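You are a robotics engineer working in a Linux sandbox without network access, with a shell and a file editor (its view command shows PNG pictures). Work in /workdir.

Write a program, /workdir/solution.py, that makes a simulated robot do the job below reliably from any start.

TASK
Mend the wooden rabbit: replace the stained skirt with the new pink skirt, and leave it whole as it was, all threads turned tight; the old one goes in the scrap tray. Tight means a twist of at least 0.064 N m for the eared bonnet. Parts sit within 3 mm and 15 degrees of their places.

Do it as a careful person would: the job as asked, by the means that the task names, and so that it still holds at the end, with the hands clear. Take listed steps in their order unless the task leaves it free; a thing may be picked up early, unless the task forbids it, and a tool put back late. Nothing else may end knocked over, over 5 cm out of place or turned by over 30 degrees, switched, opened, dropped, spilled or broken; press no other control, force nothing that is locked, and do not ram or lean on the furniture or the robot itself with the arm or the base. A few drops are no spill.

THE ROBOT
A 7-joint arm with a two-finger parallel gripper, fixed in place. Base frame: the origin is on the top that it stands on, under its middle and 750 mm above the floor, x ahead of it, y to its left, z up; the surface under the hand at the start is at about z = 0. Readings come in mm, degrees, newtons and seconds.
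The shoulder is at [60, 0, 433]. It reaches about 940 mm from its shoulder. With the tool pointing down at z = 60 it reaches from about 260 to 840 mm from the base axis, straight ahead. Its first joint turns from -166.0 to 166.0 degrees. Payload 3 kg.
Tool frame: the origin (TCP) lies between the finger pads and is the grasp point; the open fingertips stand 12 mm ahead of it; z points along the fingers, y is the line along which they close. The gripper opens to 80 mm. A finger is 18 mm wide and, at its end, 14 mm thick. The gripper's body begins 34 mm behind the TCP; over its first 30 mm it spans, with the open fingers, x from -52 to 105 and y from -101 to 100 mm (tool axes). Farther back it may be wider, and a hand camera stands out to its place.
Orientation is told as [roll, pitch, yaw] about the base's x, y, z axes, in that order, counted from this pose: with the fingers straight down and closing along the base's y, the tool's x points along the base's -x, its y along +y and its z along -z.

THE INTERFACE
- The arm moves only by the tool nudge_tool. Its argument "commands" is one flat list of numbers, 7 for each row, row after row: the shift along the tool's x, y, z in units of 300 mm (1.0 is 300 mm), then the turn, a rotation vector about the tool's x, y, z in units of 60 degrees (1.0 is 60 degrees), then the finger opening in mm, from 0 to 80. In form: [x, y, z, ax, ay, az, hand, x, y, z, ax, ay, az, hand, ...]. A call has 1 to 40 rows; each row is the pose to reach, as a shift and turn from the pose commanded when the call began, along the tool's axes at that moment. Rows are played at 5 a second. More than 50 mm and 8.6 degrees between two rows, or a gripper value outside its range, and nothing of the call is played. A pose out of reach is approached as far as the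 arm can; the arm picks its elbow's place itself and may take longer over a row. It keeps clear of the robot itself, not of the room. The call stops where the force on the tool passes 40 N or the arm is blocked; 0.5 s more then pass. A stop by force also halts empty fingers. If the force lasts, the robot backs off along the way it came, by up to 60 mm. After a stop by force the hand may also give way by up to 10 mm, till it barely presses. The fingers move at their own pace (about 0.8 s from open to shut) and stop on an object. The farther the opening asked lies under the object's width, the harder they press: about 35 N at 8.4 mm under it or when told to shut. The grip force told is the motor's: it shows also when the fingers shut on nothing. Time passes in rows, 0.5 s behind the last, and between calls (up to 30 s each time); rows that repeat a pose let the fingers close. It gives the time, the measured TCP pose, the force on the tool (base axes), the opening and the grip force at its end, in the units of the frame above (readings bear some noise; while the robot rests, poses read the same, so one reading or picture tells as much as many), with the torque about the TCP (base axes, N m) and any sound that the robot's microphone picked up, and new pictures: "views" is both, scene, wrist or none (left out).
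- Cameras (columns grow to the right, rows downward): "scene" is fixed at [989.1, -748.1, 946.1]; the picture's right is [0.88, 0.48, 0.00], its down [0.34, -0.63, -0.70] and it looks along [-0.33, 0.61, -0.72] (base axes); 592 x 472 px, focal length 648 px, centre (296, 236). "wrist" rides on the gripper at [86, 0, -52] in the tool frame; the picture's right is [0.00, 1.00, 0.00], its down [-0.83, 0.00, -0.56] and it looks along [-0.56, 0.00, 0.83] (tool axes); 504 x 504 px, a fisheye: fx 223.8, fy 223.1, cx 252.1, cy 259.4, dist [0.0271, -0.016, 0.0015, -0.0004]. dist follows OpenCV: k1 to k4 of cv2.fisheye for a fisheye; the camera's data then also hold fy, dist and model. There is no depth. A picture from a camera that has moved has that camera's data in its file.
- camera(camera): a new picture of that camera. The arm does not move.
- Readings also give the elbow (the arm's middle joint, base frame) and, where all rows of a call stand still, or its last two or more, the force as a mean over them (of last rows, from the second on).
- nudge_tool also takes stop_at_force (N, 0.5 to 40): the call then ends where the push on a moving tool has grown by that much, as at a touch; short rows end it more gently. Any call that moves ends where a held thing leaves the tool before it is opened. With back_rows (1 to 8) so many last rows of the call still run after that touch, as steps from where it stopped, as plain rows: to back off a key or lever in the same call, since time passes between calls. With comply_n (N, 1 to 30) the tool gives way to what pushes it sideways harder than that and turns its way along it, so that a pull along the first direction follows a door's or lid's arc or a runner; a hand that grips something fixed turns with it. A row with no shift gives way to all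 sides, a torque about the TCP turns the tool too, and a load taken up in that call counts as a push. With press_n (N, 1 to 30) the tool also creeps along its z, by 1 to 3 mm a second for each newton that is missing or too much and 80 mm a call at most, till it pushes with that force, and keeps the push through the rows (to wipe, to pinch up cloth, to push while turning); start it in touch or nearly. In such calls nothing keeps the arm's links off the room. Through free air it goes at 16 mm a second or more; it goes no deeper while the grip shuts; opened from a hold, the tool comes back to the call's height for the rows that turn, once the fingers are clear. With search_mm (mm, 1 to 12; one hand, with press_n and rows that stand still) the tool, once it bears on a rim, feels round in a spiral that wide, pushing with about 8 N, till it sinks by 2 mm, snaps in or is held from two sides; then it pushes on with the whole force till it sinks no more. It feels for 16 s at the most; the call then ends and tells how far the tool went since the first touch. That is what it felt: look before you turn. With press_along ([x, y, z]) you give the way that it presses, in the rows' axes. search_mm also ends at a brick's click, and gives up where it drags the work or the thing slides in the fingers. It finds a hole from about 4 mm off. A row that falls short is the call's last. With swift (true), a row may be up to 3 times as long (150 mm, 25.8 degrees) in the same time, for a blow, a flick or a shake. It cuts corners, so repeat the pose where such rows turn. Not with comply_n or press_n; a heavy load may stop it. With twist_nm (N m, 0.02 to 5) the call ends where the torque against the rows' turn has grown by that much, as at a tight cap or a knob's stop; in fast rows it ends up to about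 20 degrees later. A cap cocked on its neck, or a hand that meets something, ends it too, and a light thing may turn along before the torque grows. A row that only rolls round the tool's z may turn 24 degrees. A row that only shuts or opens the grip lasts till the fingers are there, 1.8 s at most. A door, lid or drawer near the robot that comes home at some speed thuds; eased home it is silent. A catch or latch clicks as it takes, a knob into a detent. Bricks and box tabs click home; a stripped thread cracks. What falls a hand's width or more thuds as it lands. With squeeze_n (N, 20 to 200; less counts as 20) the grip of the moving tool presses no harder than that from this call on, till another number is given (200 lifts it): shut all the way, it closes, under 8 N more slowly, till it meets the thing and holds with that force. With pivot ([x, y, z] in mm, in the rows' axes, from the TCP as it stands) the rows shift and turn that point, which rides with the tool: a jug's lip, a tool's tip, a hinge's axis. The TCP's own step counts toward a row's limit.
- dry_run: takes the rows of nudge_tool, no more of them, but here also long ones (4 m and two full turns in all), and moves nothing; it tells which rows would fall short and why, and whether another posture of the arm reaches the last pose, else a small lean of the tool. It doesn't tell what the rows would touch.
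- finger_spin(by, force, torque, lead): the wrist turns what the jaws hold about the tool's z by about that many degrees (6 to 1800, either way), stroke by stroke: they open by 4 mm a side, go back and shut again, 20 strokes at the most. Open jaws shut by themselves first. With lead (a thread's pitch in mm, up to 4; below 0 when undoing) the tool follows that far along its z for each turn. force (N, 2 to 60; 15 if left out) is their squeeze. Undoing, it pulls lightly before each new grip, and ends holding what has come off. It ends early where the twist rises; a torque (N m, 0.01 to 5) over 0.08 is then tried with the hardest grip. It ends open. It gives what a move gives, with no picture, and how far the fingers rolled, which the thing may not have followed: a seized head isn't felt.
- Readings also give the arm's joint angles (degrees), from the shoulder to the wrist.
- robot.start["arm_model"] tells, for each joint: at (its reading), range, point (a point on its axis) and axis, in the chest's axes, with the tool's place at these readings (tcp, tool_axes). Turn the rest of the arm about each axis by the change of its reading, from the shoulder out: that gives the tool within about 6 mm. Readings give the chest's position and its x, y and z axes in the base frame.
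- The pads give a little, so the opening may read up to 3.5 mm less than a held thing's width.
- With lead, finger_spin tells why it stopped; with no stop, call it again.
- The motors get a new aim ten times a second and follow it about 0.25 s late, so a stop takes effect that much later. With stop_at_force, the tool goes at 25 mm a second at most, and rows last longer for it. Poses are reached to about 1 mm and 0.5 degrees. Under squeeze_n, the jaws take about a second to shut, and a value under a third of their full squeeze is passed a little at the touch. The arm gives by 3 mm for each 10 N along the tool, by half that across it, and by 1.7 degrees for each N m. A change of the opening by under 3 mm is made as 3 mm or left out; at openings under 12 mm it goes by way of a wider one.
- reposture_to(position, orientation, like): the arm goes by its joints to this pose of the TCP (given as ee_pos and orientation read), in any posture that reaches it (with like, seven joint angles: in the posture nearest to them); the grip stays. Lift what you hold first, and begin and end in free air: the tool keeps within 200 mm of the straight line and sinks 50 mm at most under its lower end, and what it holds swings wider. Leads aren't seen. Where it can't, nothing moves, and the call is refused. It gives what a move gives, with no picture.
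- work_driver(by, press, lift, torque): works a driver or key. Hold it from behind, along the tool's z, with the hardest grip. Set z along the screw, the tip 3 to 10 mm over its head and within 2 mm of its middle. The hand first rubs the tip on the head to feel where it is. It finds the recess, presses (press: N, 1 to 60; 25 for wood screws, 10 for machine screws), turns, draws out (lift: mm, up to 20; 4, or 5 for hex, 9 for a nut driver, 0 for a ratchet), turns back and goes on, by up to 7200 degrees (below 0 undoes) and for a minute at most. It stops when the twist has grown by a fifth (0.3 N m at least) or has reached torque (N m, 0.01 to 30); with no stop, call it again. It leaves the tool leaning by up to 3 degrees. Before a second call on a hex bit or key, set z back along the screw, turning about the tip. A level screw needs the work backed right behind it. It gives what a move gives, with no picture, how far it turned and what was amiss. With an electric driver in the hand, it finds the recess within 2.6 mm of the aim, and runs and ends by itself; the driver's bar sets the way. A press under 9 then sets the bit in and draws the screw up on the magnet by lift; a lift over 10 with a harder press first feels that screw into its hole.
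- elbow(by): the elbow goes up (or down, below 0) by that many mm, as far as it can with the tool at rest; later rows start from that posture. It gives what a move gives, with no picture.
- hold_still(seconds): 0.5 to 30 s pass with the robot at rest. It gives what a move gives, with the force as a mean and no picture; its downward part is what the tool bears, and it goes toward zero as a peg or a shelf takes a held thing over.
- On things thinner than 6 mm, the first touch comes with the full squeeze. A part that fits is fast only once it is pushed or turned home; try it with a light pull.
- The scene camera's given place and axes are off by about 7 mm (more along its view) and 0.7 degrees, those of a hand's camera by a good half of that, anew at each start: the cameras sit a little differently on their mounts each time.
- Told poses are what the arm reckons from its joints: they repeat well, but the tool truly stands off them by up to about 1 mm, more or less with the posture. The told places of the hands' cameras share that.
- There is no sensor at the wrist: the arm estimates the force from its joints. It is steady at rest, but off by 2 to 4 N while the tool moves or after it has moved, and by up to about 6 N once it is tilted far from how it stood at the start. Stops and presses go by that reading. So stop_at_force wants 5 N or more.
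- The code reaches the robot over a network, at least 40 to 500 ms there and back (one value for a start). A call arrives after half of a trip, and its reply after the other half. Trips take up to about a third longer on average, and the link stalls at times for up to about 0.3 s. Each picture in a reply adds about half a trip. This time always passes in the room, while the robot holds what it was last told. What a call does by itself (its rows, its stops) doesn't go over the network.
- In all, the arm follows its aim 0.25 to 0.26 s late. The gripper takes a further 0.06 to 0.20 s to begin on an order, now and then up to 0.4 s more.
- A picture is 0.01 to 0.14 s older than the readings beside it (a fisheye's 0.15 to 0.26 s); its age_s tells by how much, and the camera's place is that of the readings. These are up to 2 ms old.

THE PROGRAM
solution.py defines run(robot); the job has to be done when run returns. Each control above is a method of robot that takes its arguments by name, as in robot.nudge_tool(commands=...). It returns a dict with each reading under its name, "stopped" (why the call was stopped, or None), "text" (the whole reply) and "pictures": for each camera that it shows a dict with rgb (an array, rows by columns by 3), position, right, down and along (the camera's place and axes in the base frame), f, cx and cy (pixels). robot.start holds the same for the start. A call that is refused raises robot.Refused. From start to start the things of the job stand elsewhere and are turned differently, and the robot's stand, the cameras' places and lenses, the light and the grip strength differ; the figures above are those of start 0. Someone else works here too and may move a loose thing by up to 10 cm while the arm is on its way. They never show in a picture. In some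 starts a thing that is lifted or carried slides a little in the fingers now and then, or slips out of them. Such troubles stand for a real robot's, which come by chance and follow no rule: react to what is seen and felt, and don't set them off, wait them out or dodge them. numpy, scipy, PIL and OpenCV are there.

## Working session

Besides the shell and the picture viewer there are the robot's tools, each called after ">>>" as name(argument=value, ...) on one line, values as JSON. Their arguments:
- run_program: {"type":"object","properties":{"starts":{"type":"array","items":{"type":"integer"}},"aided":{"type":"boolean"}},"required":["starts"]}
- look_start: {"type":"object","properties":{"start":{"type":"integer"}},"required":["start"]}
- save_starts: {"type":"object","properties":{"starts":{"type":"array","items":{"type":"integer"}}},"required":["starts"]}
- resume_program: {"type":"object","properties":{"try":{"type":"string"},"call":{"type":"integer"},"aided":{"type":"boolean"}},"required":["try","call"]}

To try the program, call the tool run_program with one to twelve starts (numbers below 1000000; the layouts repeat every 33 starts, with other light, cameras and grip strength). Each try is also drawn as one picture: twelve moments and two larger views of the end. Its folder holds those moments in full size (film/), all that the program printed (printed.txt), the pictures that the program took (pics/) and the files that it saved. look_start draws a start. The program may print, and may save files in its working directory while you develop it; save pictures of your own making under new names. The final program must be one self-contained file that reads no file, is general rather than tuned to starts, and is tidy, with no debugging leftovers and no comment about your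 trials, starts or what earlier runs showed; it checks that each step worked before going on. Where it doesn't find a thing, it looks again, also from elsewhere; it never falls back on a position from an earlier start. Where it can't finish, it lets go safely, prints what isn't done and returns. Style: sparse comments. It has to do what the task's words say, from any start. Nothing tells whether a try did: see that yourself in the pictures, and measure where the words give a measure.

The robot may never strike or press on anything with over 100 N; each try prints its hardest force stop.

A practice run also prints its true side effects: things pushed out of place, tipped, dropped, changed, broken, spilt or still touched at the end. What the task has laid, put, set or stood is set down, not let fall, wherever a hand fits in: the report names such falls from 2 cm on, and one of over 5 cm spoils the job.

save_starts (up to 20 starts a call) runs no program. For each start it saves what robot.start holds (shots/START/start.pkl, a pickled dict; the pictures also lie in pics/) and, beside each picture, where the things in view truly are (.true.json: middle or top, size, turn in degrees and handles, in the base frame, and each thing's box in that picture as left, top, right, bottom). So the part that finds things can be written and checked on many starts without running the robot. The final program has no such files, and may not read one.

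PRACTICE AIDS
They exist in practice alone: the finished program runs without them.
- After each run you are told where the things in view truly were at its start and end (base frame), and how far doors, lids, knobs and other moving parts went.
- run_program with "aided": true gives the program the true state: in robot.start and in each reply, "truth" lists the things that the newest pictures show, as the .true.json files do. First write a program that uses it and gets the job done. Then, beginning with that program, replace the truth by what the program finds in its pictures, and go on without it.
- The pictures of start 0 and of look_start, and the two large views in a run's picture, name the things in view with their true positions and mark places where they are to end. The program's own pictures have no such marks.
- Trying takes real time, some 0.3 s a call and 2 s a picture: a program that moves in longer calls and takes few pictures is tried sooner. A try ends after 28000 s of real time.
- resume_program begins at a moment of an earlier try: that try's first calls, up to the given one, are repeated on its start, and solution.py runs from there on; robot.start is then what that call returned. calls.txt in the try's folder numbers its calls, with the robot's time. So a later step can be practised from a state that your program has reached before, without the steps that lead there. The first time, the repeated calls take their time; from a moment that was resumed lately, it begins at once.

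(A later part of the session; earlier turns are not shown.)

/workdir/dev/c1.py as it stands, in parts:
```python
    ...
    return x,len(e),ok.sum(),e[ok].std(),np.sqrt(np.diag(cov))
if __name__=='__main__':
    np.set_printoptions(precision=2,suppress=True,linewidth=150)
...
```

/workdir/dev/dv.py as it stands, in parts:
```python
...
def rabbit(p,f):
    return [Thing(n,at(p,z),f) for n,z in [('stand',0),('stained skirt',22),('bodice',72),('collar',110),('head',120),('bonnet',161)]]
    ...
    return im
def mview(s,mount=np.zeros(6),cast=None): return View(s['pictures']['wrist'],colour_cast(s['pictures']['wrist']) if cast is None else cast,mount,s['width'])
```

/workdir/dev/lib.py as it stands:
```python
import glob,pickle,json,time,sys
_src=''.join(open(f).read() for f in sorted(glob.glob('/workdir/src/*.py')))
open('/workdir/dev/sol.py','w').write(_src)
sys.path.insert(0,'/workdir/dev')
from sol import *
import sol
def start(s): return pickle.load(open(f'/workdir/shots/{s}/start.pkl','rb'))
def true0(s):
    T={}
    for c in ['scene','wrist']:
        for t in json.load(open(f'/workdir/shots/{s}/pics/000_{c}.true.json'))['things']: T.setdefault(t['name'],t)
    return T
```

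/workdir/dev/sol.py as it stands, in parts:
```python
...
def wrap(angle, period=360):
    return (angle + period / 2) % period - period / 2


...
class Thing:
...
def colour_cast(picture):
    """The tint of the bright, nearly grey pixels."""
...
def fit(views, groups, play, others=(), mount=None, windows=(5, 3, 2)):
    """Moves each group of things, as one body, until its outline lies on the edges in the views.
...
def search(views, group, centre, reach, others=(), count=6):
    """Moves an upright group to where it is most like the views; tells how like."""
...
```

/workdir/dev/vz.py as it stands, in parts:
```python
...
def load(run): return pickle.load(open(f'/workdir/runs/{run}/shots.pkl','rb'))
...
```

View /workdir/view/a.png

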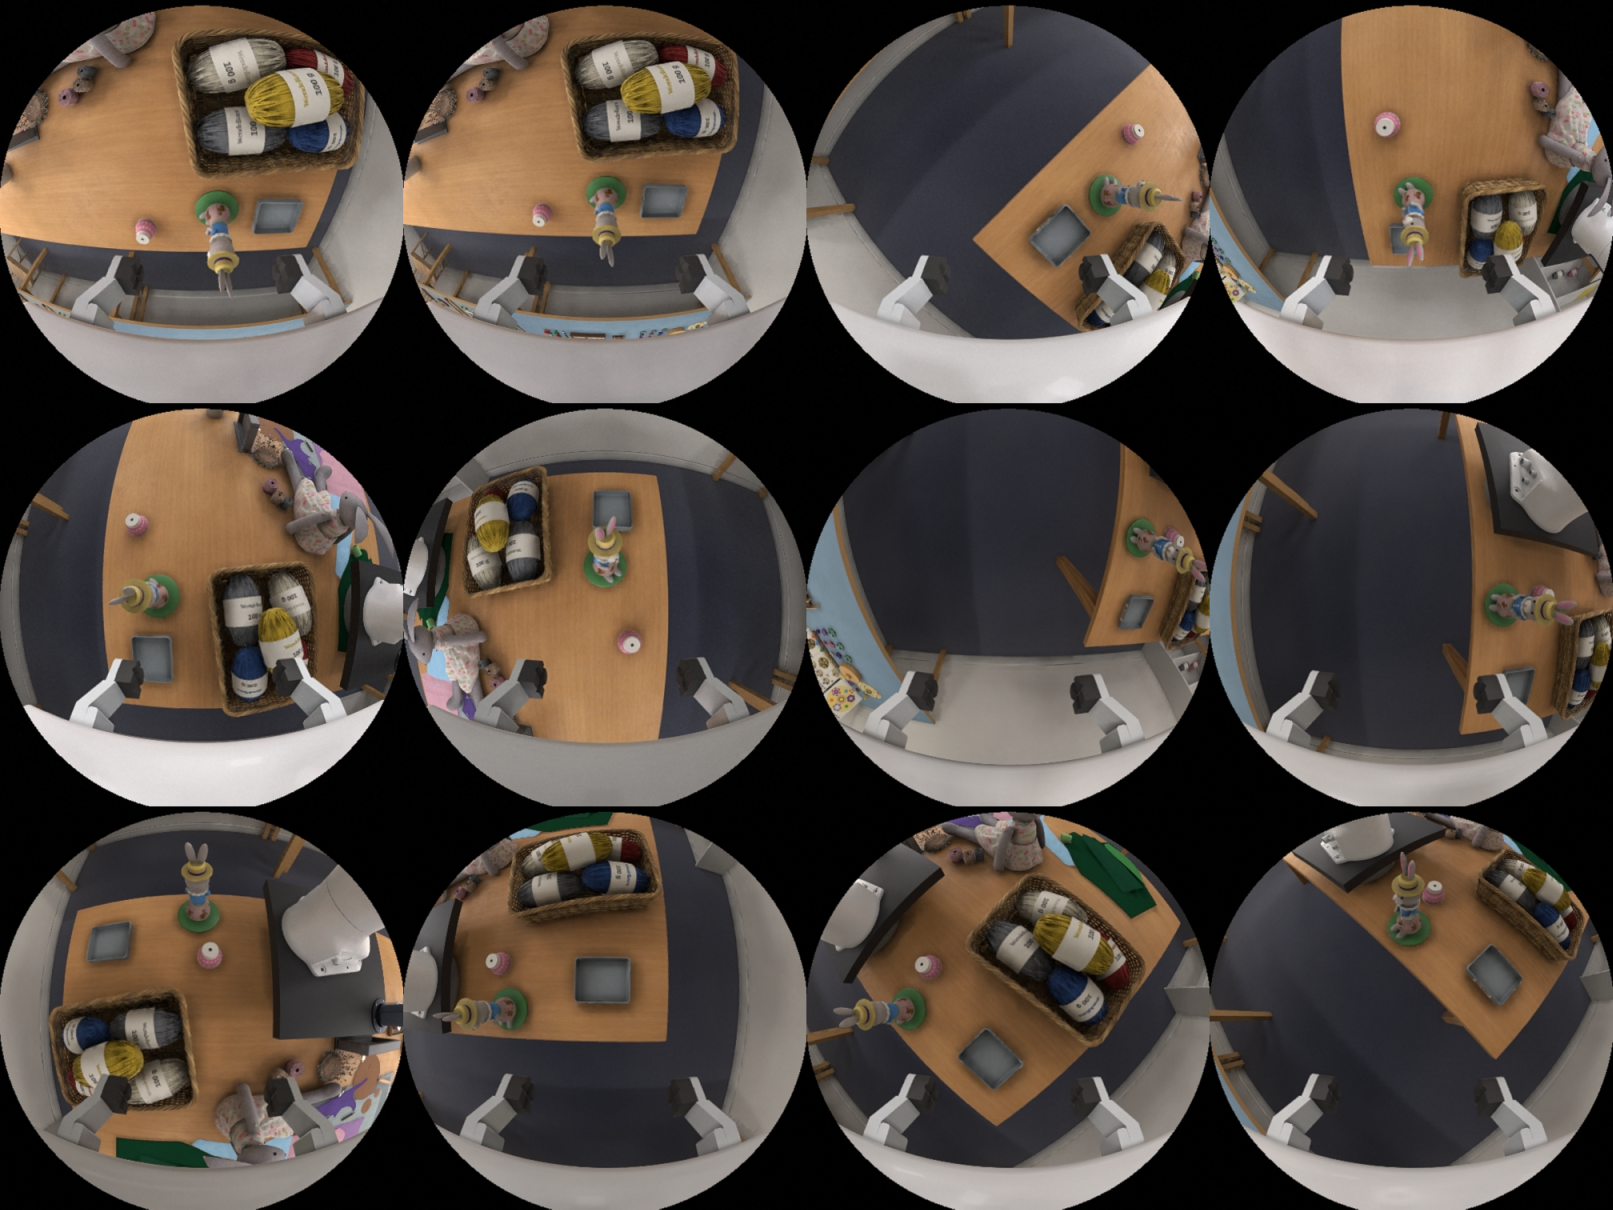

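>>> run_program(starts=[1,7,8,10,11,12,13,15,16,18,25,20], aided=true)

```text
start 1: the program ran to its end; ended at 23 s after 18 calls; force stops 0; side effects: none; picture: runs/017_start1/film.png
truly, at the start (base frame, mm): rabbit stand middle [719.0, -58.0, 86.0], turned 89.0 degrees; pink skirt middle [619.0, -234.0, 25.0], turned 96.0 degrees; blue bodice middle [722.0, -58.0, 91.0], turned 89.0 degrees; ruff collar middle [719.0, -58.0, 115.0], turned 89.0 degrees; wooden rabbit head middle [722.0, -58.0, 140.0], turned 89.0 degrees; eared bonnet middle [719.0, -58.0, 194.0], turned 89.0 degrees; stained skirt middle [719.0, -58.0, 47.0], turned 89.0 degrees; scrap tray top [660.0, 125.0, 4.0], turned 90.0 degrees; ball of yarn middle [379.0, 67.0, 104.0], turned -70.0 degrees; ball of yarn middle [427.0, 153.0, 55.0], turned 99.0 degrees; ball of yarn middle [320.0, 137.0, 48.0], turned -94.0 degrees; wicker basket middle [390.0, 70.0, 43.0], turned -82.0 degrees; ball of yarn middle [448.0, 1.0, 49.0], turned -83.0 degrees; ball of yarn middle [337.0, -14.0, 53.0], turned 110.0 degrees; scrap tray middle [660.0, 125.0, 11.0], turned 90.0 degrees; doll ear middle [269.0, -163.0, 224.0], turned to 0.1 degrees (shut -60.0, open 60.0)
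truly, at the end (base frame, mm): rabbit stand middle [719.0, -58.0, 86.0], turned 89.0 degrees; pink skirt middle [619.0, -234.0, 25.0], turned 96.0 degrees; blue bodice middle [722.0, -58.0, 91.0], turned 89.0 degrees; ruff collar middle [719.0, -58.0, 115.0], turned 89.0 degrees; wooden rabbit head middle [722.0, -58.0, 140.0], turned 89.0 degrees; eared bonnet middle [719.0, -58.0, 194.0], turned 89.0 degrees; stained skirt middle [719.0, -58.0, 47.0], turned 89.0 degrees; scrap tray top [660.0, 125.0, 4.0], turned 90.0 degrees
truly, parts that move: doll ear turns from -60 (shut) to 60 (open) degrees: 0.1 at the start, 0.1 to 0.1 on the way, 0.1 at the end; doll ear turns from -60 (shut) to 60 (open) degrees: 0.1 at the start, 0.1 to 0.1 on the way, 0.1 at the end; far doll arm turns from -40 (shut) to 170 (open) degrees: 0 at the start, 0 to 0 on the way, 0 at the end; doll ear turns from -60 (shut) to 60 (open) degrees: 0.1 at the start, 0.1 to 0.1 on the way, 0.1 at the end
0.4955114311227387 [714. -52.   0.]
367 ways 0.11335500300000001
1 [-170.  170.  410.] 1.8 [ 15.7   5.1  -9.9 123.6   1.2  51.7  50. ] 4.0
1 [ 170. -170.  410.] 6.0 [-14.7  60.1 -18.9  47.3  47.9  69.1  96.1] 1.0
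2 [-170. -170.  410.] 11.5 [-43.1  30.5  17.3  91.1   0.8  88.   19. ] 2.0
2 [  0. 240. 410.] 17.1 [ 16.6  44.1  16.5  72.  -41.2  87.3 -49.1] 0.0
2 [   0. -240.  410.] 21.5 [ -25.9   28.3   10.2   90.1   -5.5   62.2 -104.3] 1.0

start 7: the program ran to its end; ended at 25 s after 15 calls; force stops 0; side effects: none; picture: runs/017_start7/film.png
truly, at the start (base frame, mm): rabbit stand middle [408.0, -72.0, 86.0], turned 8.0 degrees; pink skirt middle [395.0, 54.0, 25.0], turned -40.0 degrees; blue bodice middle [409.0, -76.0, 91.0], turned 8.0 degrees; ruff collar middle [408.0, -72.0, 115.0], turned 8.0 degrees; wooden rabbit head middle [409.0, -76.0, 140.0], turned 8.0 degrees; eared bonnet middle [408.0, -72.0, 194.0], turned 8.0 degrees; stained skirt middle [408.0, -72.0, 47.0], turned 8.0 degrees; scrap tray top [575.0, -10.0, 4.0], turned 0.0 degrees
truly, at the end (base frame, mm): rabbit stand middle [408.0, -72.0, 86.0], turned 8.0 degrees; pink skirt middle [395.0, 54.0, 25.0], turned -40.0 degrees; blue bodice middle [409.0, -76.0, 91.0], turned 8.0 degrees; ruff collar middle [408.0, -72.0, 115.0], turned 8.0 degrees; wooden rabbit head middle [409.0, -76.0, 140.0], turned 8.0 degrees; eared bonnet middle [408.0, -72.0, 194.0], turned 8.0 degrees; stained skirt middle [408.0, -72.0, 47.0], turned 8.0 degrees; scrap tray top [575.0, -10.0, 4.0], turned 0.0 degrees; ball of yarn middle [603.0, 223.0, 55.0], turned 9.0 degrees; ball of yarn middle [517.0, 270.0, 104.0], turned -160.0 degrees; scrap tray middle [575.0, -10.0, 11.0], turned 0.0 degrees; ball of yarn middle [451.0, 202.0, 49.0], turned -173.0 degrees; wicker basket middle [520.0, 260.0, 43.0], turned -172.0 degrees; ball of yarn middle [587.0, 330.0, 48.0], turned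 176.0 degrees; ball of yarn middle [436.0, 313.0, 53.0], turned 20.0 degrees
truly, parts that move: far doll arm turns from -40 (shut) to 170 (open) degrees: 0 at the start, 0 to 0 on the way, 0 at the end; doll ear turns from -60 (shut) to 60 (open) degrees: 0.1 at the start, 0.1 to 0.1 on the way, 0.1 at the end
0.2722160963016636 [400. -79.   0.]
450 ways 0.16218615299999994
1 [  -0. -240.  410.] 2.5 [-39.3  14.3   6.1 114.8 -17.7  77.5 -25. ] 0.0
1 [170. 170. 410.] 7.5 [-11.5  -3.5  30.7 143.3 -47.2  35.2 -77.6] 4.0
1 [-170.  170.  500.] 12.5 [  6.3 -39.6  26.6 152.7   5.9  92.3 -22.8] 1.0
1 [240.   0. 410.] 18.2 [-18.2  20.8  -2.  107.3  31.4  66.7  53.4] 1.0
1 [170. 170. 410.] 22.3 [ -1.3  19.1   0.6 108.1  20.9  76.1  34.8] 0.0

start 8: the program ran to its end; ended at 25 s after 17 calls; force stops 0; side effects: none; picture: runs/017_start8/film.png
truly, at the start (base frame, mm): rabbit stand middle [332.0, -31.0, 86.0], turned -16.0 degrees; pink skirt middle [261.0, 160.0, 25.0], turned 66.0 degrees; blue bodice middle [331.0, -34.0, 91.0], turned -16.0 degrees; ruff collar middle [332.0, -31.0, 115.0], turned -16.0 degrees; wooden rabbit head middle [331.0, -34.0, 140.0], turned -16.0 degrees; eared bonnet middle [332.0, -31.0, 194.0], turned -16.0 degrees; stained skirt middle [332.0, -31.0, 47.0], turned -16.0 degrees; scrap tray top [575.0, -10.0, 4.0], turned 0.0 degrees; doll ear middle [287.0, 381.0, 224.0], turned to 0.1 degrees (shut -60.0, open 60.0); ball of yarn middle [517.0, 270.0, 104.0], turned -160.0 degrees; doll ear middle [290.0, 454.0, 224.0], turned to 0.1 degrees (shut -60.0, open 60.0); ball of yarn middle [436.0, 313.0, 53.0], turned 20.0 degrees; ball of yarn middle [451.0, 202.0, 49.0], turned -173.0 degrees; wicker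 basket middle [520.0, 260.0, 43.0], turned -172.0 degrees; ball of yarn middle [603.0, 223.0, 55.0], turned 9.0 degrees; ball of yarn middle [587.0, 330.0, 48.0], turned 176.0 degrees
truly, at the end (base frame, mm): rabbit stand middle [332.0, -31.0, 86.0], turned -16.0 degrees; pink skirt middle [261.0, 160.0, 25.0], turned 66.0 degrees; blue bodice middle [331.0, -34.0, 91.0], turned -16.0 degrees; ruff collar middle [332.0, -31.0, 115.0], turned -16.0 degrees; wooden rabbit head middle [331.0, -34.0, 140.0], turned -16.0 degrees; eared bonnet middle [332.0, -31.0, 194.0], turned -16.0 degrees; stained skirt middle [332.0, -31.0, 47.0], turned -16.0 degrees; scrap tray top [575.0, -10.0, 4.0], turned 0.0 degrees; scrap tray middle [575.0, -10.0, 11.0], turned 0.0 degrees; ball of yarn middle [603.0, 223.0, 55.0], turned 9.0 degrees; ball of yarn middle [517.0, 270.0, 104.0], turned -160.0 degrees; ball of yarn middle [451.0, 202.0, 49.0], turned -173.0 degrees; wicker basket middle [520.0, 260.0, 43.0], turned -172.0 degrees; ball of yarn middle [587.0, 330.0, 48.0], turned 176.0 degrees; ball of yarn middle [436.0, 313.0, 53.0], turned 20.0 degrees
truly, parts that move: doll ear turns from -60 (shut) to 60 (open) degrees: 0.1 at the start, 0.1 to 0.1 on the way, 0.1 at the end; doll ear turns from -60 (shut) to 60 (open) degrees: 0.1 at the start, 0.1 to 0.1 on the way, 0.1 at the end; doll ear turns from -60 (shut) to 60 (open) degrees: 0.1 at the start, 0.1 to 0.1 on the way, 0.1 at the end; far doll arm turns from -40 (shut) to 170 (open) degrees: 0 at the start, 0 to 0 on the way, 0 at the end
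0.5251040894180095 [340. -43.   0.]
415 ways 0.11432913399999994
1 [170. 170. 410.] 2.6 [  4.8   9.9  -1.7 121.7  23.5  71.   35.7] 0.0
2 [  -0. -240.  410.] 8.2 [-26.8   6.6 -30.6 127.8  21.5  78.3  21.5] 5.0
2 [ 170. -170.  410.] 14.4 [-34.9  12.7  23.8 119.5 -31.6  70.5 -39.4] 2.0
1 [  0. 240. 410.] 18.7 [ 15.5  -6.3  34.9 142.  -19.3  71.8 -29.8] 1.0
1 [240.   0. 410.] 23.3 [  5.4   7.    3.5 127.7 -37.   56.6 -57.4] 2.0

start 10: the program ran to its end; ended at 22 s after 18 calls; force stops 0; side effects: none; picture: runs/017_start10/film.png
truly, at the start (base frame, mm): rabbit stand middle [342.0, -2.0, 86.0], turned -36.0 degrees; pink skirt middle [172.0, 69.0, 25.0], turned -104.0 degrees; blue bodice middle [340.0, -5.0, 91.0], turned -36.0 degrees; ruff collar middle [342.0, -2.0, 115.0], turned -36.0 degrees; wooden rabbit head middle [340.0, -5.0, 140.0], turned -36.0 degrees; eared bonnet middle [342.0, -2.0, 194.0], turned -36.0 degrees; stained skirt middle [342.0, -2.0, 47.0], turned -36.0 degrees; scrap tray top [525.0, -10.0, 4.0], turned 0.0 degrees; scrap tray middle [525.0, -10.0, 11.0], turned 0.0 degrees; ball of yarn middle [401.0, 202.0, 49.0], turned -173.0 degrees; ball of yarn middle [467.0, 270.0, 104.0], turned -160.0 degrees; ball of yarn middle [553.0, 223.0, 55.0], turned 9.0 degrees; wicker basket middle [470.0, 260.0, 43.0], turned -172.0 degrees; ball of yarn middle [386.0, 313.0, 53.0], turned 20.0 degrees; ball of yarn middle [537.0, 330.0, 48.0], turned 176.0 degrees
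truly, at the end (base frame, mm): rabbit stand middle [342.0, -2.0, 86.0], turned -36.0 degrees; pink skirt middle [172.0, 69.0, 25.0], turned -104.0 degrees; blue bodice middle [340.0, -5.0, 91.0], turned -36.0 degrees; ruff collar middle [342.0, -2.0, 115.0], turned -36.0 degrees; wooden rabbit head middle [340.0, -5.0, 140.0], turned -36.0 degrees; eared bonnet middle [342.0, -2.0, 194.0], turned -36.0 degrees; stained skirt middle [342.0, -2.0, 47.0], turned -36.0 degrees; scrap tray top [525.0, -10.0, 4.0], turned 0.0 degrees; ball of yarn middle [467.0, 270.0, 104.0], turned -160.0 degrees; ball of yarn middle [553.0, 223.0, 55.0], turned 9.0 degrees; ball of yarn middle [401.0, 202.0, 49.0], turned -173.0 degrees; wicker basket middle [470.0, 260.0, 43.0], turned -172.0 degrees; ball of yarn middle [537.0, 330.0, 48.0], turned 176.0 degrees; scrap tray middle [525.0, -10.0, 11.0], turned 0.0 degrees; ball of yarn middle [386.0, 313.0, 53.0], turned 20.0 degrees; doll ear middle [237.0, 381.0, 224.0], turned to 0.1 degrees (shut -60.0, open 60.0)
truly, parts that move: doll ear turns from -60 (shut) to 60 (open) degrees: 0.1 at the start, 0.1 to 0.1 on the way, 0.1 at the end; doll ear turns from -60 (shut) to 60 (open) degrees: 0.1 at the start, 0.1 to 0.1 on the way, 0.1 at the end; doll ear turns from -60 (shut) to 60 (open) degrees: 0.1 at the start, 0.1 to 0.1 on the way, 0.1 at the end
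0.4822977887909333 [325.  -6.   0.]
398 ways 0.11725392500000004
2 [  -0. -240.  410.] 3.1 [ -9.4  -1.5 -22.  135.8 -16.3  72.7 -22.8] 9.0
2 [170. 170. 410.] 8.1 [ 32.3  -8.    1.4 147.6 -45.2  43.9 -67.2] 2.0
2 [  0. 240. 410.] 13.7 [ 23.3  -2.4   6.8 137.   15.7  72.8  21.8] 2.0
1 [240.   0. 410.] 17.2 [ -6.6   6.6  -8.2 127.9  35.3  59.6  53.2] 0.0
1 [170. 170. 410.] 20.8 [  4.3   8.1   3.  124.5  24.8  68.6  38.8] 2.0

start 11: the program ran to its end; ended at 20 s after 17 calls; force stops 0; side effects: none; picture: runs/017_start11/film.png
truly, at the start (base frame, mm): rabbit stand middle [28.0, -265.0, 86.0], turned -68.0 degrees; pink skirt middle [-50.0, -462.0, 25.0], turned 9.0 degrees; blue bodice middle [24.0, -266.0, 91.0], turned -68.0 degrees; ruff collar middle [28.0, -265.0, 115.0], turned -68.0 degrees; wooden rabbit head middle [24.0, -266.0, 140.0], turned -68.0 degrees; eared bonnet middle [28.0, -265.0, 194.0], turned -68.0 degrees; stained skirt middle [28.0, -265.0, 47.0], turned -68.0 degrees; scrap tray top [-10.0, -575.0, 4.0], turned -90.0 degrees; scrap tray middle [-10.0, -575.0, 11.0], turned -90.0 degrees; ball of yarn middle [202.0, -451.0, 49.0], turned 97.0 degrees
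truly, at the end (base frame, mm): rabbit stand middle [28.0, -265.0, 86.0], turned -68.0 degrees; pink skirt middle [-50.0, -462.0, 25.0], turned 9.0 degrees; blue bodice middle [24.0, -266.0, 91.0], turned -68.0 degrees; ruff collar middle [28.0, -265.0, 115.0], turned -68.0 degrees; wooden rabbit head middle [24.0, -266.0, 140.0], turned -68.0 degrees; eared bonnet middle [28.0, -265.0, 194.0], turned -68.0 degrees; stained skirt middle [28.0, -265.0, 47.0], turned -68.0 degrees; scrap tray top [-10.0, -575.0, 4.0], turned -90.0 degrees; ball of yarn middle [271.0, -517.0, 104.0], turned 110.0 degrees; doll ear middle [381.0, -287.0, 224.0], turned to 0.1 degrees (shut -60.0, open 60.0); ball of yarn middle [202.0, -451.0, 49.0], turned 97.0 degrees; ball of yarn middle [313.0, -436.0, 53.0], turned -70.0 degrees; ball of yarn middle [223.0, -603.0, 55.0], turned -81.0 degrees; wicker basket middle [260.0, -520.0, 43.0], turned 98.0 degrees; ball of yarn middle [330.0, -587.0, 48.0], turned 86.0 degrees; doll ear middle [455.0, -289.0, 224.0], turned to 0.1 degrees (shut -60.0, open 60.0)
truly, parts that move: doll ear turns from -60 (shut) to 60 (open) degrees: 0.1 at the start, 0.1 to 0.1 on the way, 0.1 at the end; doll ear turns from -60 (shut) to 60 (open) degrees: 0.1 at the start, 0.1 to 0.1 on the way, 0.1 at the end; doll ear turns from -60 (shut) to 60 (open) degrees: 0.1 at the start, 0.1 to 0.1 on the way, 0.1 at the end; far doll arm turns from -40 (shut) to 170 (open) degrees: 0 at the start, 0 to 0 on the way, 0 at the end
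0.40793819264829123 [   9. -272.    0.]
399 ways 0.137403932
1 [  -0. -240.  410.] 2.3 [-83.    5.7   1.  129.6 -37.3  55.7 -57.6] 2.0
2 [-240.    0.  410.] 7.3 [-92.5  11.6 -57.4 126.5  25.7  81.4  16.2] 0.0
2 [240.   0. 410.] 12.9 [-47.2  -5.  -18.1 139.5  11.3  73.2  19.3] 4.0
1 [-110.    0.  430.] 15.6 [-73.1 -11.  -37.7 140.1 -15.8  77.9 -11.3] 2.0
1 [ 170. -170.  410.] 19.2 [-53.7  18.3 -15.1 110.8  -9.   84.  -20.9] 1.0

start 12: the program ran to its end; ended at 26 s after 16 calls; force stops 0; side effects: none; picture: runs/017_start12/film.png
truly, at the start (base frame, mm): rabbit stand middle [716.0, -28.0, 86.0], turned 85.0 degrees; pink skirt middle [596.0, -4.0, 25.0], turned 35.0 degrees; blue bodice middle [720.0, -29.0, 91.0], turned 85.0 degrees; ruff collar middle [716.0, -28.0, 115.0], turned 85.0 degrees; wooden rabbit head middle [720.0, -29.0, 140.0], turned 85.0 degrees; eared bonnet middle [716.0, -28.0, 194.0], turned 85.0 degrees; stained skirt middle [716.0, -28.0, 47.0], turned 85.0 degrees; scrap tray top [660.0, 125.0, 4.0], turned 90.0 degrees; doll ear middle [269.0, -163.0, 224.0], turned to 0.1 degrees (shut -60.0, open 60.0); doll ear middle [195.0, -161.0, 224.0], turned to 0.1 degrees (shut -60.0, open 60.0); felt rabbit doll middle [230.0, -211.0, 106.0], turned -90.0 degrees; far doll arm middle [297.0, -209.0, 67.0], turned to 0.0 degrees (shut -40.0, open 170.0); pink ribbon roll middle [351.0, -336.0, 19.0], turned -90.0 degrees; lace roll middle [335.0, -299.0, 18.0], turned -90.0 degrees; grey ribbon roll middle [310.0, -285.0, 20.0], turned -90.0 degrees; doll skirt middle [227.0, -235.0, 50.0], its own corners [[177.0, -216.0, 6.0], [168.0, -348.0, 36.0], [268.0, -344.0, 33.0], [278.0, -169.0, 11.0]], 49% lying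 open
truly, at the end (base frame, mm): rabbit stand middle [716.0, -28.0, 86.0], turned 85.0 degrees; pink skirt middle [596.0, -4.0, 25.0], turned 35.0 degrees; blue bodice middle [720.0, -29.0, 91.0], turned 85.0 degrees; ruff collar middle [716.0, -28.0, 115.0], turned 85.0 degrees; wooden rabbit head middle [720.0, -29.0, 140.0], turned 85.0 degrees; eared bonnet middle [716.0, -28.0, 194.0], turned 85.0 degrees; stained skirt middle [716.0, -28.0, 47.0], turned 85.0 degrees; scrap tray top [660.0, 125.0, 4.0], turned 90.0 degrees; ball of yarn middle [427.0, 153.0, 55.0], turned 99.0 degrees; ball of yarn middle [379.0, 67.0, 104.0], turned -70.0 degrees; scrap tray middle [660.0, 125.0, 11.0], turned 90.0 degrees; ball of yarn middle [448.0, 1.0, 49.0], turned -83.0 degrees; wicker basket middle [390.0, 70.0, 43.0], turned -82.0 degrees; ball of yarn middle [320.0, 137.0, 48.0], turned -94.0 degrees; ball of yarn middle [337.0, -14.0, 53.0], turned 110.0 degrees; doll ear middle [269.0, -163.0, 224.0], turned to 0.1 degrees (shut -60.0, open 60.0)
truly, parts that move: doll ear turns from -60 (shut) to 60 (open) degrees: 0.1 at the start, 0.1 to 0.1 on the way, 0.1 at the end; doll ear turns from -60 (shut) to 60 (open) degrees: 0.1 at the start, 0.1 to 0.1 on the way, 0.1 at the end; far doll arm turns from -40 (shut) to 170 (open) degrees: 0 at the start, 0 to 0 on the way, 0 at the end; doll ear turns from -60 (shut) to 60 (open) degrees: 0.1 at the start, 0.1 to 0.1 on the way, 0.1 at the end
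0.4758447414518555 [699. -42.   0.]
381 ways 0.11794923499999999
1 [-170. -170.  410.] 2.7 [-29.7   5.4  13.8 123.4  -1.4  51.4 -60. ] 6.0
1 [  0. 240. 410.] 7.9 [ -14.8   16.1   31.4  125.7  -54.8   18.2 -117.2] 2.0
1 [ 170. -170.  410.] 12.8 [ -19.3   46.6   13.4   60.3  -10.    74.5 -142.4] 1.0
1 [   0. -240.  410.] 17.0 [ -15.2   24.6   -2.1   95.5    0.9   59.9 -107.6] 1.0
2 [-170.  170.  410.] 23.4 [ 45.6  22.  -26.1 106.2  -3.4  81.1 -24.8] 1.0

start 13: the program ran to its end; ended at 17 s after 15 calls; force stops 0; side effects: none; picture: runs/017_start13/film.png
truly, at the start (base frame, mm): rabbit stand middle [405.0, 10.0, 86.0], turned -39.0 degrees; pink skirt middle [216.0, -70.0, 25.0], turned 156.0 degrees; blue bodice middle [402.0, 7.0, 91.0], turned -39.0 degrees; ruff collar middle [405.0, 10.0, 115.0], turned -39.0 degrees; wooden rabbit head middle [402.0, 7.0, 140.0], turned -39.0 degrees; eared bonnet middle [405.0, 10.0, 194.0], turned -39.0 degrees; stained skirt middle [405.0, 10.0, 47.0], turned -39.0 degrees; scrap tray top [575.0, -10.0, 4.0], turned 0.0 degrees; doll ear middle [287.0, 381.0, 224.0], turned to 0.1 degrees (shut -60.0, open 60.0); ball of yarn middle [517.0, 270.0, 104.0], turned -160.0 degrees; ball of yarn middle [451.0, 202.0, 49.0], turned -173.0 degrees; doll ear middle [290.0, 454.0, 224.0], turned to 0.1 degrees (shut -60.0, open 60.0); ball of yarn middle [436.0, 313.0, 53.0], turned 20.0 degrees; wicker basket middle [520.0, 260.0, 43.0], turned -172.0 degrees; ball of yarn middle [603.0, 223.0, 55.0], turned 9.0 degrees; far doll arm middle [241.0, 353.0, 67.0], turned to 0.0 degrees (shut -40.0, open 170.0)
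truly, at the end (base frame, mm): rabbit stand middle [405.0, 10.0, 86.0], turned -39.0 degrees; pink skirt middle [216.0, -70.0, 25.0], turned 156.0 degrees; blue bodice middle [402.0, 7.0, 91.0], turned -39.0 degrees; ruff collar middle [405.0, 10.0, 115.0], turned -39.0 degrees; wooden rabbit head middle [402.0, 7.0, 140.0], turned -39.0 degrees; eared bonnet middle [405.0, 10.0, 194.0], turned -39.0 degrees; stained skirt middle [405.0, 10.0, 47.0], turned -39.0 degrees; scrap tray top [575.0, -10.0, 4.0], turned 0.0 degrees
truly, parts that move: doll ear turns from -60 (shut) to 60 (open) degrees: 0.1 at the start, 0.1 to 0.1 on the way, 0.1 at the end; doll ear turns from -60 (shut) to 60 (open) degrees: 0.1 at the start, 0.1 to 0.1 on the way, 0.1 at the end; far doll arm turns from -40 (shut) to 170 (open) degrees: 0 at the start, 0 to 0 on the way, 0 at the end; doll ear turns from -60 (shut) to 60 (open) degrees: 0.1 at the start, 0.1 to 0.1 on the way, 0.1 at the end
0.4749727428009255 [396.  13.   0.]
449 ways 0.20711540900000003
1 [  0. 110. 430.] 2.1 [ 19.9  -0.4  -5.6 130.7   7.4  78.9  10.8] 2.0
1 [ 170. -170.  410.] 5.7 [ -2.5   0.7 -25.4 138.   46.6  41.6  71.5] 12.0
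1 [240.   0. 410.] 9.2 [ -1.2  16.4 -10.8 114.6  37.4  61.9  56.5] 0.0
1 [170. 170. 410.] 12.4 [  8.3  19.3  -0.5 108.4  25.   73.1  41.1] 0.0
1 [-170. -170.  410.] 16.0 [ -5.  -24.3 -39.4 153.7 -11.9  76.3  13.2] 0.0

start 15: the program ran to its end; ended at 22 s after 16 calls; force stops 0; side effects: none; picture: runs/017_start15/film.png
truly, at the start (base frame, mm): rabbit stand middle [269.0, 188.0, 86.0], turned 52.0 degrees; pink skirt middle [146.0, 225.0, 25.0], turned -22.0 degrees; blue bodice middle [272.0, 186.0, 91.0], turned 52.0 degrees; ruff collar middle [269.0, 188.0, 115.0], turned 52.0 degrees; wooden rabbit head middle [272.0, 185.0, 140.0], turned 52.0 degrees; eared bonnet middle [269.0, 188.0, 194.0], turned 52.0 degrees; stained skirt middle [269.0, 188.0, 47.0], turned 52.0 degrees; scrap tray top [343.0, 329.0, 4.0], turned 45.0 degrees; scrap tray middle [343.0, 329.0, 11.0], turned 45.0 degrees
truly, at the end (base frame, mm): rabbit stand middle [269.0, 188.0, 86.0], turned 52.0 degrees; pink skirt middle [146.0, 225.0, 25.0], turned -22.0 degrees; blue bodice middle [272.0, 186.0, 91.0], turned 52.0 degrees; ruff collar middle [269.0, 188.0, 115.0], turned 52.0 degrees; wooden rabbit head middle [272.0, 185.0, 140.0], turned 52.0 degrees; eared bonnet middle [269.0, 188.0, 194.0], turned 52.0 degrees; stained skirt middle [269.0, 188.0, 47.0], turned 52.0 degrees; scrap tray top [343.0, 329.0, 4.0], turned 45.0 degrees; scrap tray middle [343.0, 329.0, 11.0], turned 45.0 degrees; ball of yarn middle [198.0, 513.0, 55.0], turned 54.0 degrees; ball of yarn middle [104.0, 486.0, 104.0], turned -115.0 degrees; ball of yarn middle [105.0, 392.0, 49.0], turned -128.0 degrees; wicker basket middle [113.0, 481.0, 43.0], turned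 -127.0 degrees; ball of yarn middle [111.0, 578.0, 48.0], turned -139.0 degrees
truly, parts that move: doll ear turns from -60 (shut) to 60 (open) degrees: 0.1 at the start, 0.1 to 0.1 on the way, 0.1 at the end; doll ear turns from -60 (shut) to 60 (open) degrees: 0.1 at the start, 0.1 to 0.1 on the way, 0.1 at the end; far doll arm turns from -40 (shut) to 170 (open) degrees: 0 at the start, 0 to 0 on the way, 0 at the end
0.44700998850246443 [266. 177.   0.]
392 ways 0.11036588200000003
1 [  0. 110. 430.] 1.8 [ 34.5  -7.5   5.3 139.9  20.2  72.8  29.2] 2.0
1 [240.   0. 410.] 5.6 [ 17.   -4.9  -8.2 144.   43.4  44.5  66.5] 6.0
2 [-170.  170.  410.] 12.2 [ 75.2  -3.3  23.2 139.3 -19.8  73.8 -26.4] 5.0
1 [240.   0. 500.] 16.2 [ 40.4   2.8  -5.1 117.4 -23.8  79.1 -46.1] 2.0
1 [170. 170. 410.] 19.9 [ 49.9   6.3   6.7 128.6 -36.5  57.6 -55.1] 1.0

start 16: the program ran to its end; ended at 18 s after 16 calls; force stops 0; side effects: none; picture: runs/017_start16/film.png
truly, at the start (base frame, mm): rabbit stand middle [434.0, 36.0, 86.0], turned 9.0 degrees; pink skirt middle [305.0, 18.0, 25.0], turned 142.0 degrees; blue bodice middle [434.0, 32.0, 91.0], turned 9.0 degrees; ruff collar middle [434.0, 36.0, 115.0], turned 9.0 degrees; wooden rabbit head middle [434.0, 32.0, 140.0], turned 9.0 degrees; eared bonnet middle [434.0, 36.0, 194.0], turned 9.0 degrees; stained skirt middle [434.0, 36.0, 47.0], turned 9.0 degrees; scrap tray top [575.0, -10.0, 4.0], turned 0.0 degrees; scrap tray middle [575.0, -10.0, 11.0], turned 0.0 degrees; ball of yarn middle [451.0, 202.0, 49.0], turned -173.0 degrees
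truly, at the end (base frame, mm): rabbit stand middle [434.0, 36.0, 86.0], turned 9.0 degrees; pink skirt middle [305.0, 18.0, 25.0], turned 142.0 degrees; blue bodice middle [434.0, 32.0, 91.0], turned 9.0 degrees; ruff collar middle [434.0, 36.0, 115.0], turned 9.0 degrees; wooden rabbit head middle [434.0, 32.0, 140.0], turned 9.0 degrees; eared bonnet middle [434.0, 36.0, 194.0], turned 9.0 degrees; stained skirt middle [434.0, 36.0, 47.0], turned 9.0 degrees; scrap tray top [575.0, -10.0, 4.0], turned 0.0 degrees; ball of yarn middle [603.0, 223.0, 55.0], turned 9.0 degrees; ball of yarn middle [517.0, 270.0, 104.0], turned -160.0 degrees; ball of yarn middle [587.0, 330.0, 48.0], turned 176.0 degrees; wicker basket middle [520.0, 260.0, 43.0], turned -172.0 degrees; ball of yarn middle [451.0, 202.0, 49.0], turned -173.0 degrees; scrap tray middle [575.0, -10.0, 11.0], turned 0.0 degrees; ball of yarn middle [436.0, 313.0, 53.0], turned 20.0 degrees; doll ear middle [287.0, 381.0, 224.0], turned to 0.1 degrees (shut -60.0, open 60.0)
truly, parts that move: far doll arm turns from -40 (shut) to 170 (open) degrees: 0 at the start, 0 to 0 on the way, 0 at the end; doll ear turns from -60 (shut) to 60 (open) degrees: 0.1 at the start, 0.1 to 0.1 on the way, 0.1 at the end
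0.4021921694501785 [445.  14.   0.]
468 ways 0.16508546000000002
1 [  -0. -240.  410.] 2.2 [-16.5  13.7  -7.2 115.4  -9.9  78.8 -19.4] 1.0
2 [170. 170. 410.] 6.6 [ -4.3  11.   33.8 126.3 -51.   47.9 -69.8] 1.0
1 [-170.  170.  410.] 10.1 [ -2.7 -13.5  44.5 144.5   6.2  75.5  -9.7] 1.0
1 [240.   0. 410.] 13.8 [ -6.9  23.6  -4.1 103.8  35.2  63.5  60.5] 1.0
1 [170. 170. 410.] 17.1 [ 5.3 27.3  2.2 96.1 22.9 76.7 43.2] 0.0

start 18: the program ran to its end; ended at 20 s after 16 calls; force stops 0; side effects: none; picture: runs/017_start18/film.png
truly, at the start (base frame, mm): rabbit stand middle [401.0, 31.0, 86.0], turned 14.0 degrees; pink skirt middle [284.0, 27.0, 25.0], turned -55.0 degrees; blue bodice middle [402.0, 27.0, 91.0], turned 14.0 degrees; ruff collar middle [401.0, 31.0, 115.0], turned 14.0 degrees; wooden rabbit head middle [402.0, 27.0, 140.0], turned 14.0 degrees; eared bonnet middle [401.0, 31.0, 194.0], turned 14.0 degrees; stained skirt middle [401.0, 31.0, 47.0], turned 14.0 degrees; scrap tray top [575.0, -10.0, 4.0], turned 0.0 degrees
truly, at the end (base frame, mm): rabbit stand middle [401.0, 31.0, 86.0], turned 14.0 degrees; pink skirt middle [284.0, 27.0, 25.0], turned -55.0 degrees; blue bodice middle [402.0, 27.0, 91.0], turned 14.0 degrees; ruff collar middle [401.0, 31.0, 115.0], turned 14.0 degrees; wooden rabbit head middle [402.0, 27.0, 140.0], turned 14.0 degrees; eared bonnet middle [401.0, 31.0, 194.0], turned 14.0 degrees; stained skirt middle [401.0, 31.0, 47.0], turned 14.0 degrees; scrap tray top [575.0, -10.0, 4.0], turned 0.0 degrees; ball of yarn middle [517.0, 270.0, 104.0], turned -160.0 degrees; ball of yarn middle [603.0, 223.0, 55.0], turned 9.0 degrees; ball of yarn middle [587.0, 330.0, 48.0], turned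 176.0 degrees; ball of yarn middle [451.0, 202.0, 49.0], turned -173.0 degrees; wicker basket middle [520.0, 260.0, 43.0], turned -172.0 degrees; ball of yarn middle [436.0, 313.0, 53.0], turned 20.0 degrees; scrap tray middle [575.0, -10.0, 11.0], turned 0.0 degrees; doll ear middle [287.0, 381.0, 224.0], turned to 0.1 degrees (shut -60.0, open 60.0)
truly, parts that move: doll ear turns from -60 (shut) to 60 (open) degrees: 0.1 at the start, 0.1 to 0.1 on the way, 0.1 at the end; doll ear turns from -60 (shut) to 60 (open) degrees: 0.1 at the start, 0.1 to 0.1 on the way, 0.1 at the end; far doll arm turns from -40 (shut) to 170 (open) degrees: 0 at the start, 0 to 0 on the way, 0 at the end; doll ear turns from -60 (shut) to 60 (open) degrees: 0.1 at the start, 0.1 to 0.1 on the way, 0.1 at the end
0.49334380320029464 [403.  42.   0.]
452 ways 0.15109857799999993
1 [  -0. -240.  410.] 2.3 [-37.7   6.2  15.9 126.  -12.8  76.6 -15.6] 5.0
2 [170. 170. 410.] 7.0 [  0.4   7.4  33.8 130.1 -47.7  48.3 -67. ] 0.0
1 [-170.  170.  410.] 10.8 [  0.8 -16.7  47.6 146.1  12.2  76.2  -7.3] 0.0
1 [240.   0. 410.] 14.7 [ -4.8  16.4  -3.7 114.6  36.4  59.5  60. ] 0.0
1 [170. 170. 410.] 18.3 [1.030e+01 2.130e+01 1.000e-01 1.056e+02 2.540e+01 7.300e+01 4.360e+01] 1.0

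start 25: the program ran to its end; ended at 17 s after 15 calls; force stops 0; side effects: none; picture: runs/017_start25/film.png
truly, at the start (base frame, mm): rabbit stand middle [715.0, -108.0, 86.0], turned 69.0 degrees; pink skirt middle [539.0, -170.0, 25.0], turned -39.0 degrees; blue bodice middle [718.0, -110.0, 91.0], turned 69.0 degrees; ruff collar middle [715.0, -108.0, 115.0], turned 69.0 degrees; wooden rabbit head middle [718.0, -110.0, 140.0], turned 69.0 degrees; eared bonnet middle [715.0, -108.0, 194.0], turned 69.0 degrees; stained skirt middle [715.0, -108.0, 47.0], turned 69.0 degrees; scrap tray top [660.0, 125.0, 4.0], turned 90.0 degrees; doll ear middle [269.0, -163.0, 224.0], turned to 0.1 degrees (shut -60.0, open 60.0); doll ear middle [195.0, -161.0, 224.0], turned to 0.1 degrees (shut -60.0, open 60.0); far doll arm middle [297.0, -209.0, 67.0], turned to 0.0 degrees (shut -40.0, open 170.0); felt rabbit doll middle [230.0, -211.0, 106.0], turned -90.0 degrees; lace roll middle [335.0, -299.0, 18.0], turned -90.0 degrees; pink ribbon roll middle [351.0, -336.0, 19.0], turned -90.0 degrees; grey ribbon roll middle [310.0, -285.0, 20.0], turned -90.0 degrees; bead-head pin middle [349.0, -482.0, 58.0], turned -90.0 degrees
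truly, at the end (base frame, mm): rabbit stand middle [715.0, -108.0, 86.0], turned 69.0 degrees; pink skirt middle [539.0, -170.0, 25.0], turned -39.0 degrees; blue bodice middle [718.0, -110.0, 91.0], turned 69.0 degrees; ruff collar middle [715.0, -108.0, 115.0], turned 69.0 degrees; wooden rabbit head middle [718.0, -110.0, 140.0], turned 69.0 degrees; eared bonnet middle [715.0, -108.0, 194.0], turned 69.0 degrees; stained skirt middle [715.0, -108.0, 47.0], turned 69.0 degrees; scrap tray top [660.0, 125.0, 4.0], turned 90.0 degrees; doll ear middle [269.0, -163.0, 224.0], turned to 0.1 degrees (shut -60.0, open 60.0); ball of yarn middle [448.0, 1.0, 49.0], turned -83.0 degrees; far doll arm middle [297.0, -209.0, 67.0], turned to 0.0 degrees (shut -40.0, open 170.0); doll ear middle [195.0, -161.0, 224.0], turned to 0.1 degrees (shut -60.0, open 60.0); pink ribbon roll middle [351.0, -336.0, 19.0], turned -90.0 degrees; lace roll middle [335.0, -299.0, 18.0], turned -90.0 degrees; grey ribbon roll middle [310.0, -285.0, 20.0], turned -90.0 degrees
truly, parts that move: doll ear turns from -60 (shut) to 60 (open) degrees: 0.1 at the start, 0.1 to 0.1 on the way, 0.1 at the end; doll ear turns from -60 (shut) to 60 (open) degrees: 0.1 at the start, 0.1 to 0.1 on the way, 0.1 at the end; far doll arm turns from -40 (shut) to 170 (open) degrees: 0 at the start, 0 to 0 on the way, 0 at the end
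0.40294196196148335 [ 707. -125.    0.]
353 ways 0.11434311400000002
1 [-240.    0.  410.] 2.3 [ 19.6  -1.6 -33.8 131.7  -1.2  49.7 -13.3] 1.0
1 [170. 170. 410.] 7.1 [   5.8   41.8    5.    78.5  -38.4   47.5 -102.4] 1.0
1 [   0. -240.  410.] 10.2 [ -28.1   31.5    6.    84.6   -3.5   64.  -111.5] 1.0
1 [-110.    0.  430.] 13.3 [ -4.9   6.4   4.5 126.  -38.9  54.1 -65.3] 2.0
1 [-170. -170.  410.] 16.2 [-28.2  11.1   4.8 115.4  -0.9  53.7 -67.6] 0.0

start 20: the program ran to its end; ended at 16 s after 15 calls; force stops 0; side effects: none; picture: runs/017_start20/film.png
truly, at the start (base frame, mm): rabbit stand middle [635.0, -21.0, 86.0], turned 110.0 degrees; pink skirt middle [607.0, -201.0, 25.0], turned 37.0 degrees; blue bodice middle [639.0, -19.0, 91.0], turned 110.0 degrees; ruff collar middle [635.0, -21.0, 115.0], turned 110.0 degrees; wooden rabbit head middle [639.0, -19.0, 140.0], turned 110.0 degrees; eared bonnet middle [635.0, -21.0, 194.0], turned 110.0 degrees; stained skirt middle [635.0, -21.0, 47.0], turned 110.0 degrees; scrap tray top [660.0, 125.0, 4.0], turned 90.0 degrees; doll ear middle [269.0, -163.0, 224.0], turned to 0.1 degrees (shut -60.0, open 60.0); doll ear middle [195.0, -161.0, 224.0], turned to 0.1 degrees (shut -60.0, open 60.0); far doll arm middle [297.0, -209.0, 67.0], turned to 0.0 degrees (shut -40.0, open 170.0); felt rabbit doll middle [230.0, -211.0, 106.0], turned -90.0 degrees; bead-head pin middle [337.0, -470.0, 59.0], turned -90.0 degrees; pink ribbon roll middle [351.0, -336.0, 19.0], turned -90.0 degrees; bead-head pin middle [349.0, -482.0, 58.0], turned -90.0 degrees; lace roll middle [335.0, -299.0, 18.0], turned -90.0 degrees
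truly, at the end (base frame, mm): rabbit stand middle [635.0, -21.0, 86.0], turned 110.0 degrees; pink skirt middle [607.0, -201.0, 25.0], turned 37.0 degrees; blue bodice middle [639.0, -19.0, 91.0], turned 110.0 degrees; ruff collar middle [635.0, -21.0, 115.0], turned 110.0 degrees; wooden rabbit head middle [639.0, -19.0, 140.0], turned 110.0 degrees; eared bonnet middle [635.0, -21.0, 194.0], turned 110.0 degrees; stained skirt middle [635.0, -21.0, 47.0], turned 110.0 degrees; doll ear middle [269.0, -163.0, 224.0], turned to 0.1 degrees (shut -60.0, open 60.0); ball of yarn middle [448.0, 1.0, 49.0], turned -83.0 degrees; ball of yarn middle [379.0, 67.0, 104.0], turned -70.0 degrees
truly, parts that move: doll ear turns from -60 (shut) to 60 (open) degrees: 0.1 at the start, 0.1 to 0.1 on the way, 0.1 at the end; doll ear turns from -60 (shut) to 60 (open) degrees: 0.1 at the start, 0.1 to 0.1 on the way, 0.1 at the end; far doll arm turns from -40 (shut) to 170 (open) degrees: 0 at the start, 0 to 0 on the way, 0 at the end; doll ear turns from -60 (shut) to 60 (open) degrees: 0.1 at the start, 0.1 to 0.1 on the way, 0.1 at the end
0.49879943579591274 [643. -19.   0.]
435 ways 0.11742038599999993
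1 [-170. -170.  410.] 1.6 [-24.8  -4.4   9.8 135.3   0.8  48.8 -60.5] 3.0
1 [  0. 240. 410.] 5.0 [  10.9    7.5    8.7  134.8  -50.4   13.9 -114. ] 5.0
1 [ 170. -170.  410.] 8.6 [ -18.2   31.7    9.8   84.7   -5.6   64.1 -142.6] 0.0
1 [240.   0. 410.] 11.5 [ -16.2   40.7   21.5   72.   -14.5   70.1 -174.6] 0.0
1 [   0. -240.  410.] 14.9 [   9.6   16.3  -28.   110.4    9.4   55.7 -112.7] 2.0
```

```bash
cd /workdir/dev; cat > c7.py <<'E'
from dv import *
RUNS={int(r.split('start')[1]):r.split('/')[-1] for r in glob.glob('/workdir/runs/01[67]_start*')}
def trayT(s):
    for c in ['scene','wrist']:
        for t in json.load(open(f'/workdir/shots/{s}/pics/000_{c}.true.json'))['things']:
            if t['name']=='scrap tray' and 'top' in t: return t
if __name__=='__main__':
  for s in sorted(RUNS):
    S=load(RUNS[s]); T=true0(s); t0=time.time()
    cast=colour_cast(S[0]['pictures']['wrist']); mount=np.zeros(6)
    V=[mview(x,mount,cast) for x in S]
    rb=rabbit((0,0),0); c0=np.array(T['rabbit stand']['centre'])*(1,1,0)
    a=search(V,rb,c0+(20,-10,0),120)
    pk=Thing('pink skirt',(0,0,0)); b=search(V,[pk],c0,450,rb)
    tr=Thing('tray',(0,0,0)); c=search(V,[tr],c0,450,rb+[pk])
    tt=trayT(s)
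    def rep(): return 'rab %s %4.0f pink %s tray %s %4.0f'%(np.round(rb[0].p[:2]-c0[:2],1),wrap(rb[0].facing-T['rabbit stand']['yaw']+90),np.round(pk.p[:2]-T['pink skirt']['centre'][:2],1),np.round(tr.p[:2]-tt['top'][:2],1) if tt else '?',wrap(tr.facing-tt['yaw'],180) if tt else 0)
    print(s,'%.2f %.2f %.2f'%(a,b,c),rep(),'%.1fs'%(time.time()-t0))
    sh=fit(V,[rb,[pk],[tr]],[8,8,0,0,0,10],mount=mount,windows=(8,5,4,3,2,2))
    print('   ',sh,rep(),mount,'%.1fs'%(time.time()-t0))
E
python3 c7.py
```

```text
0 0.40 0.53 0.58 rab [-5. -1.]   11 pink [ 0. -1.] tray [ 7. 17.]  -90 2.2s
    [0.88 0.95 0.48] rab [ 0.7 -0.4]   -1 pink [-0.2 -0.6] tray [ 8.4 11.9]   89 [-3.82  1.7   2.26  0.29 -0.13 -0.1 ] 5.3s
1 0.37 0.43 0.58 rab [-2.  2.]   21 pink [-3. -5.] tray [-1. 19.]   10 2.2s
    [0.82 0.97 0.67] rab [-0.6 -0.3]    0 pink [ 0.3 -0.6] tray [-1.7 -0. ]    0 [-0.63 -0.42  7.67  0.73 -0.44  0.68] 5.0s
7 0.46 0.52 0.56 rab [-1. -1.]    2 pink [-4. -1.] tray [18.  0.]   80 2.1s
    [0.89 0.98 0.57] rab [0.1 0.6]   -1 pink [-0.3  0.9] tray [12.  -6.9]   89 [ 2.55  1.06  1.22  0.21  0.06 -0.12] 5.0s
8 0.46 0.49 0.63 rab [0. 0.]    6 pink [-2. -2.] tray [ 8. -7.]    0 2.1s
    [0.82 0.97 0.67] rab [-0.8  0.8]   -1 pink [-0.4  0.8] tray [ 2.6 -1.8]   -0 [ 3.97  2.66 -0.42 -0.22  0.14 -0.17] 4.8s
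10 0.49 0.42 0.63 rab [ 0. -1.]  -14 pink [-2.  2.] tray [13.  2.]   80 2.1s
    [0.84 0.98 0.44] rab [ 0.5 -0.3]   -0 pink [ 0.5 -0.2] tray [13.8  5.3]  -90 [ 0.85  2.35  1.13  0.18 -0.12  0.25] 4.8s
11 0.36 0.54 0.61 rab [-3.  0.]  -22 pink [-5.  0.] tray [  0. -29.]   70 2.3s
    [0.81 0.99 0.4 ] rab [-0.4  1. ]   -1 pink [0.1 0.6] tray [  6.9 -13.1]  -90 [-0.77 -1.57 10.94  0.49 -0.05 -0.02] 5.2s
12 0.45 0.49 0.56 rab [ 5. -3.]    5 pink [ 1. -3.] tray [ 4. 18.]  -90 2.6s
    [0.89 0.97 0.54] rab [ 1.4 -0.7]    0 pink [ 1.1 -0. ] tray [ 9.8 11.9]   90 [ 4.36 -0.49  8.52  0.21  0.11  0.3 ] 5.7s
13 0.48 0.54 0.64 rab [-1. -2.]    9 pink [-1. -5.] tray [-8. -3.]   20 2.6s
    [0.9  0.97 0.71] rab [0.4 0.4]   -0 pink [0.5 0.3] tray [2.8 0.1]    1 [ 6.1  -0.04 -4.53 -0.01 -0.02 -0.12] 5.7s
15 0.40 0.42 0.60 rab [-2. -1.]   -2 pink [-4.  2.] tray [ 3. -3.]   -5 2.2s
    [0.88 0.97 0.74] rab [-0.8 -0.3]    0 pink [-0.7 -0. ] tray [2.5 0.3]   -0 [-3.83  0.47 -3.53  0.53  0.12 -0.2 ] 5.6s
16 0.38 0.51 0.61 rab [-5.  0.]    1 pink [-10.   0.] tray [10. -2.]    0 2.6s
    [0.82 0.97 0.7 ] rab [-1.3 -0.8]   -0 pink [-1.5 -0.7] tray [-1.5 -0.8]   -0 [-0.52  5.38  5.37  0.15 -0.3  -0.03] 6.3s
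18 0.45 0.55 0.57 rab [2. 1.]   -4 pink [0. 1.] tray [6. 4.]    0 2.9s
    [0.88 0.97 0.66] rab [ 1.7 -0.6]    0 pink [0.8 0.1] tray [ 3.9 -1.6]    0 [-2.62  2.22 -2.07 -0.33 -0.48  0.34] 6.5s
20 0.45 0.55 0.58 rab [-1.  0.]    0 pink [-1. -3.] tray [ 3. 21.]  -70 2.9s
    [0.87 0.96 0.54] rab [-0.4 -0.2]    0 pink [-0.7 -0.2] tray [ 7.1 11.5]   90 [ 0.64  1.45  5.97 -0.04  0.11 -0.06] 6.5s
25 0.44 0.52 0.63 rab [ 0. -5.]    1 pink [-2. -8.] tray [ 2. 13.]   10 2.6s
    [0.88 0.96 0.65] rab [ 0. -1.]    0 pink [ 0.5 -1.1] tray [3.2 3.2]   -0 [ 3.28  0.71 11.2   0.32 -0.25 -0.1 ] 6.1s
30 0.41 0.52 0.61 rab [0. 0.]    0 pink [-2.  2.] tray [20. -3.]  -80 2.7s
    [0.88 0.98 0.43] rab [-0.   0.2]   -1 pink [-0.2  0.7] tray [13.   7.2]  -89 [ 2.84 -5.92  7.01  0.31  0.01  0.67] 6.2s
```

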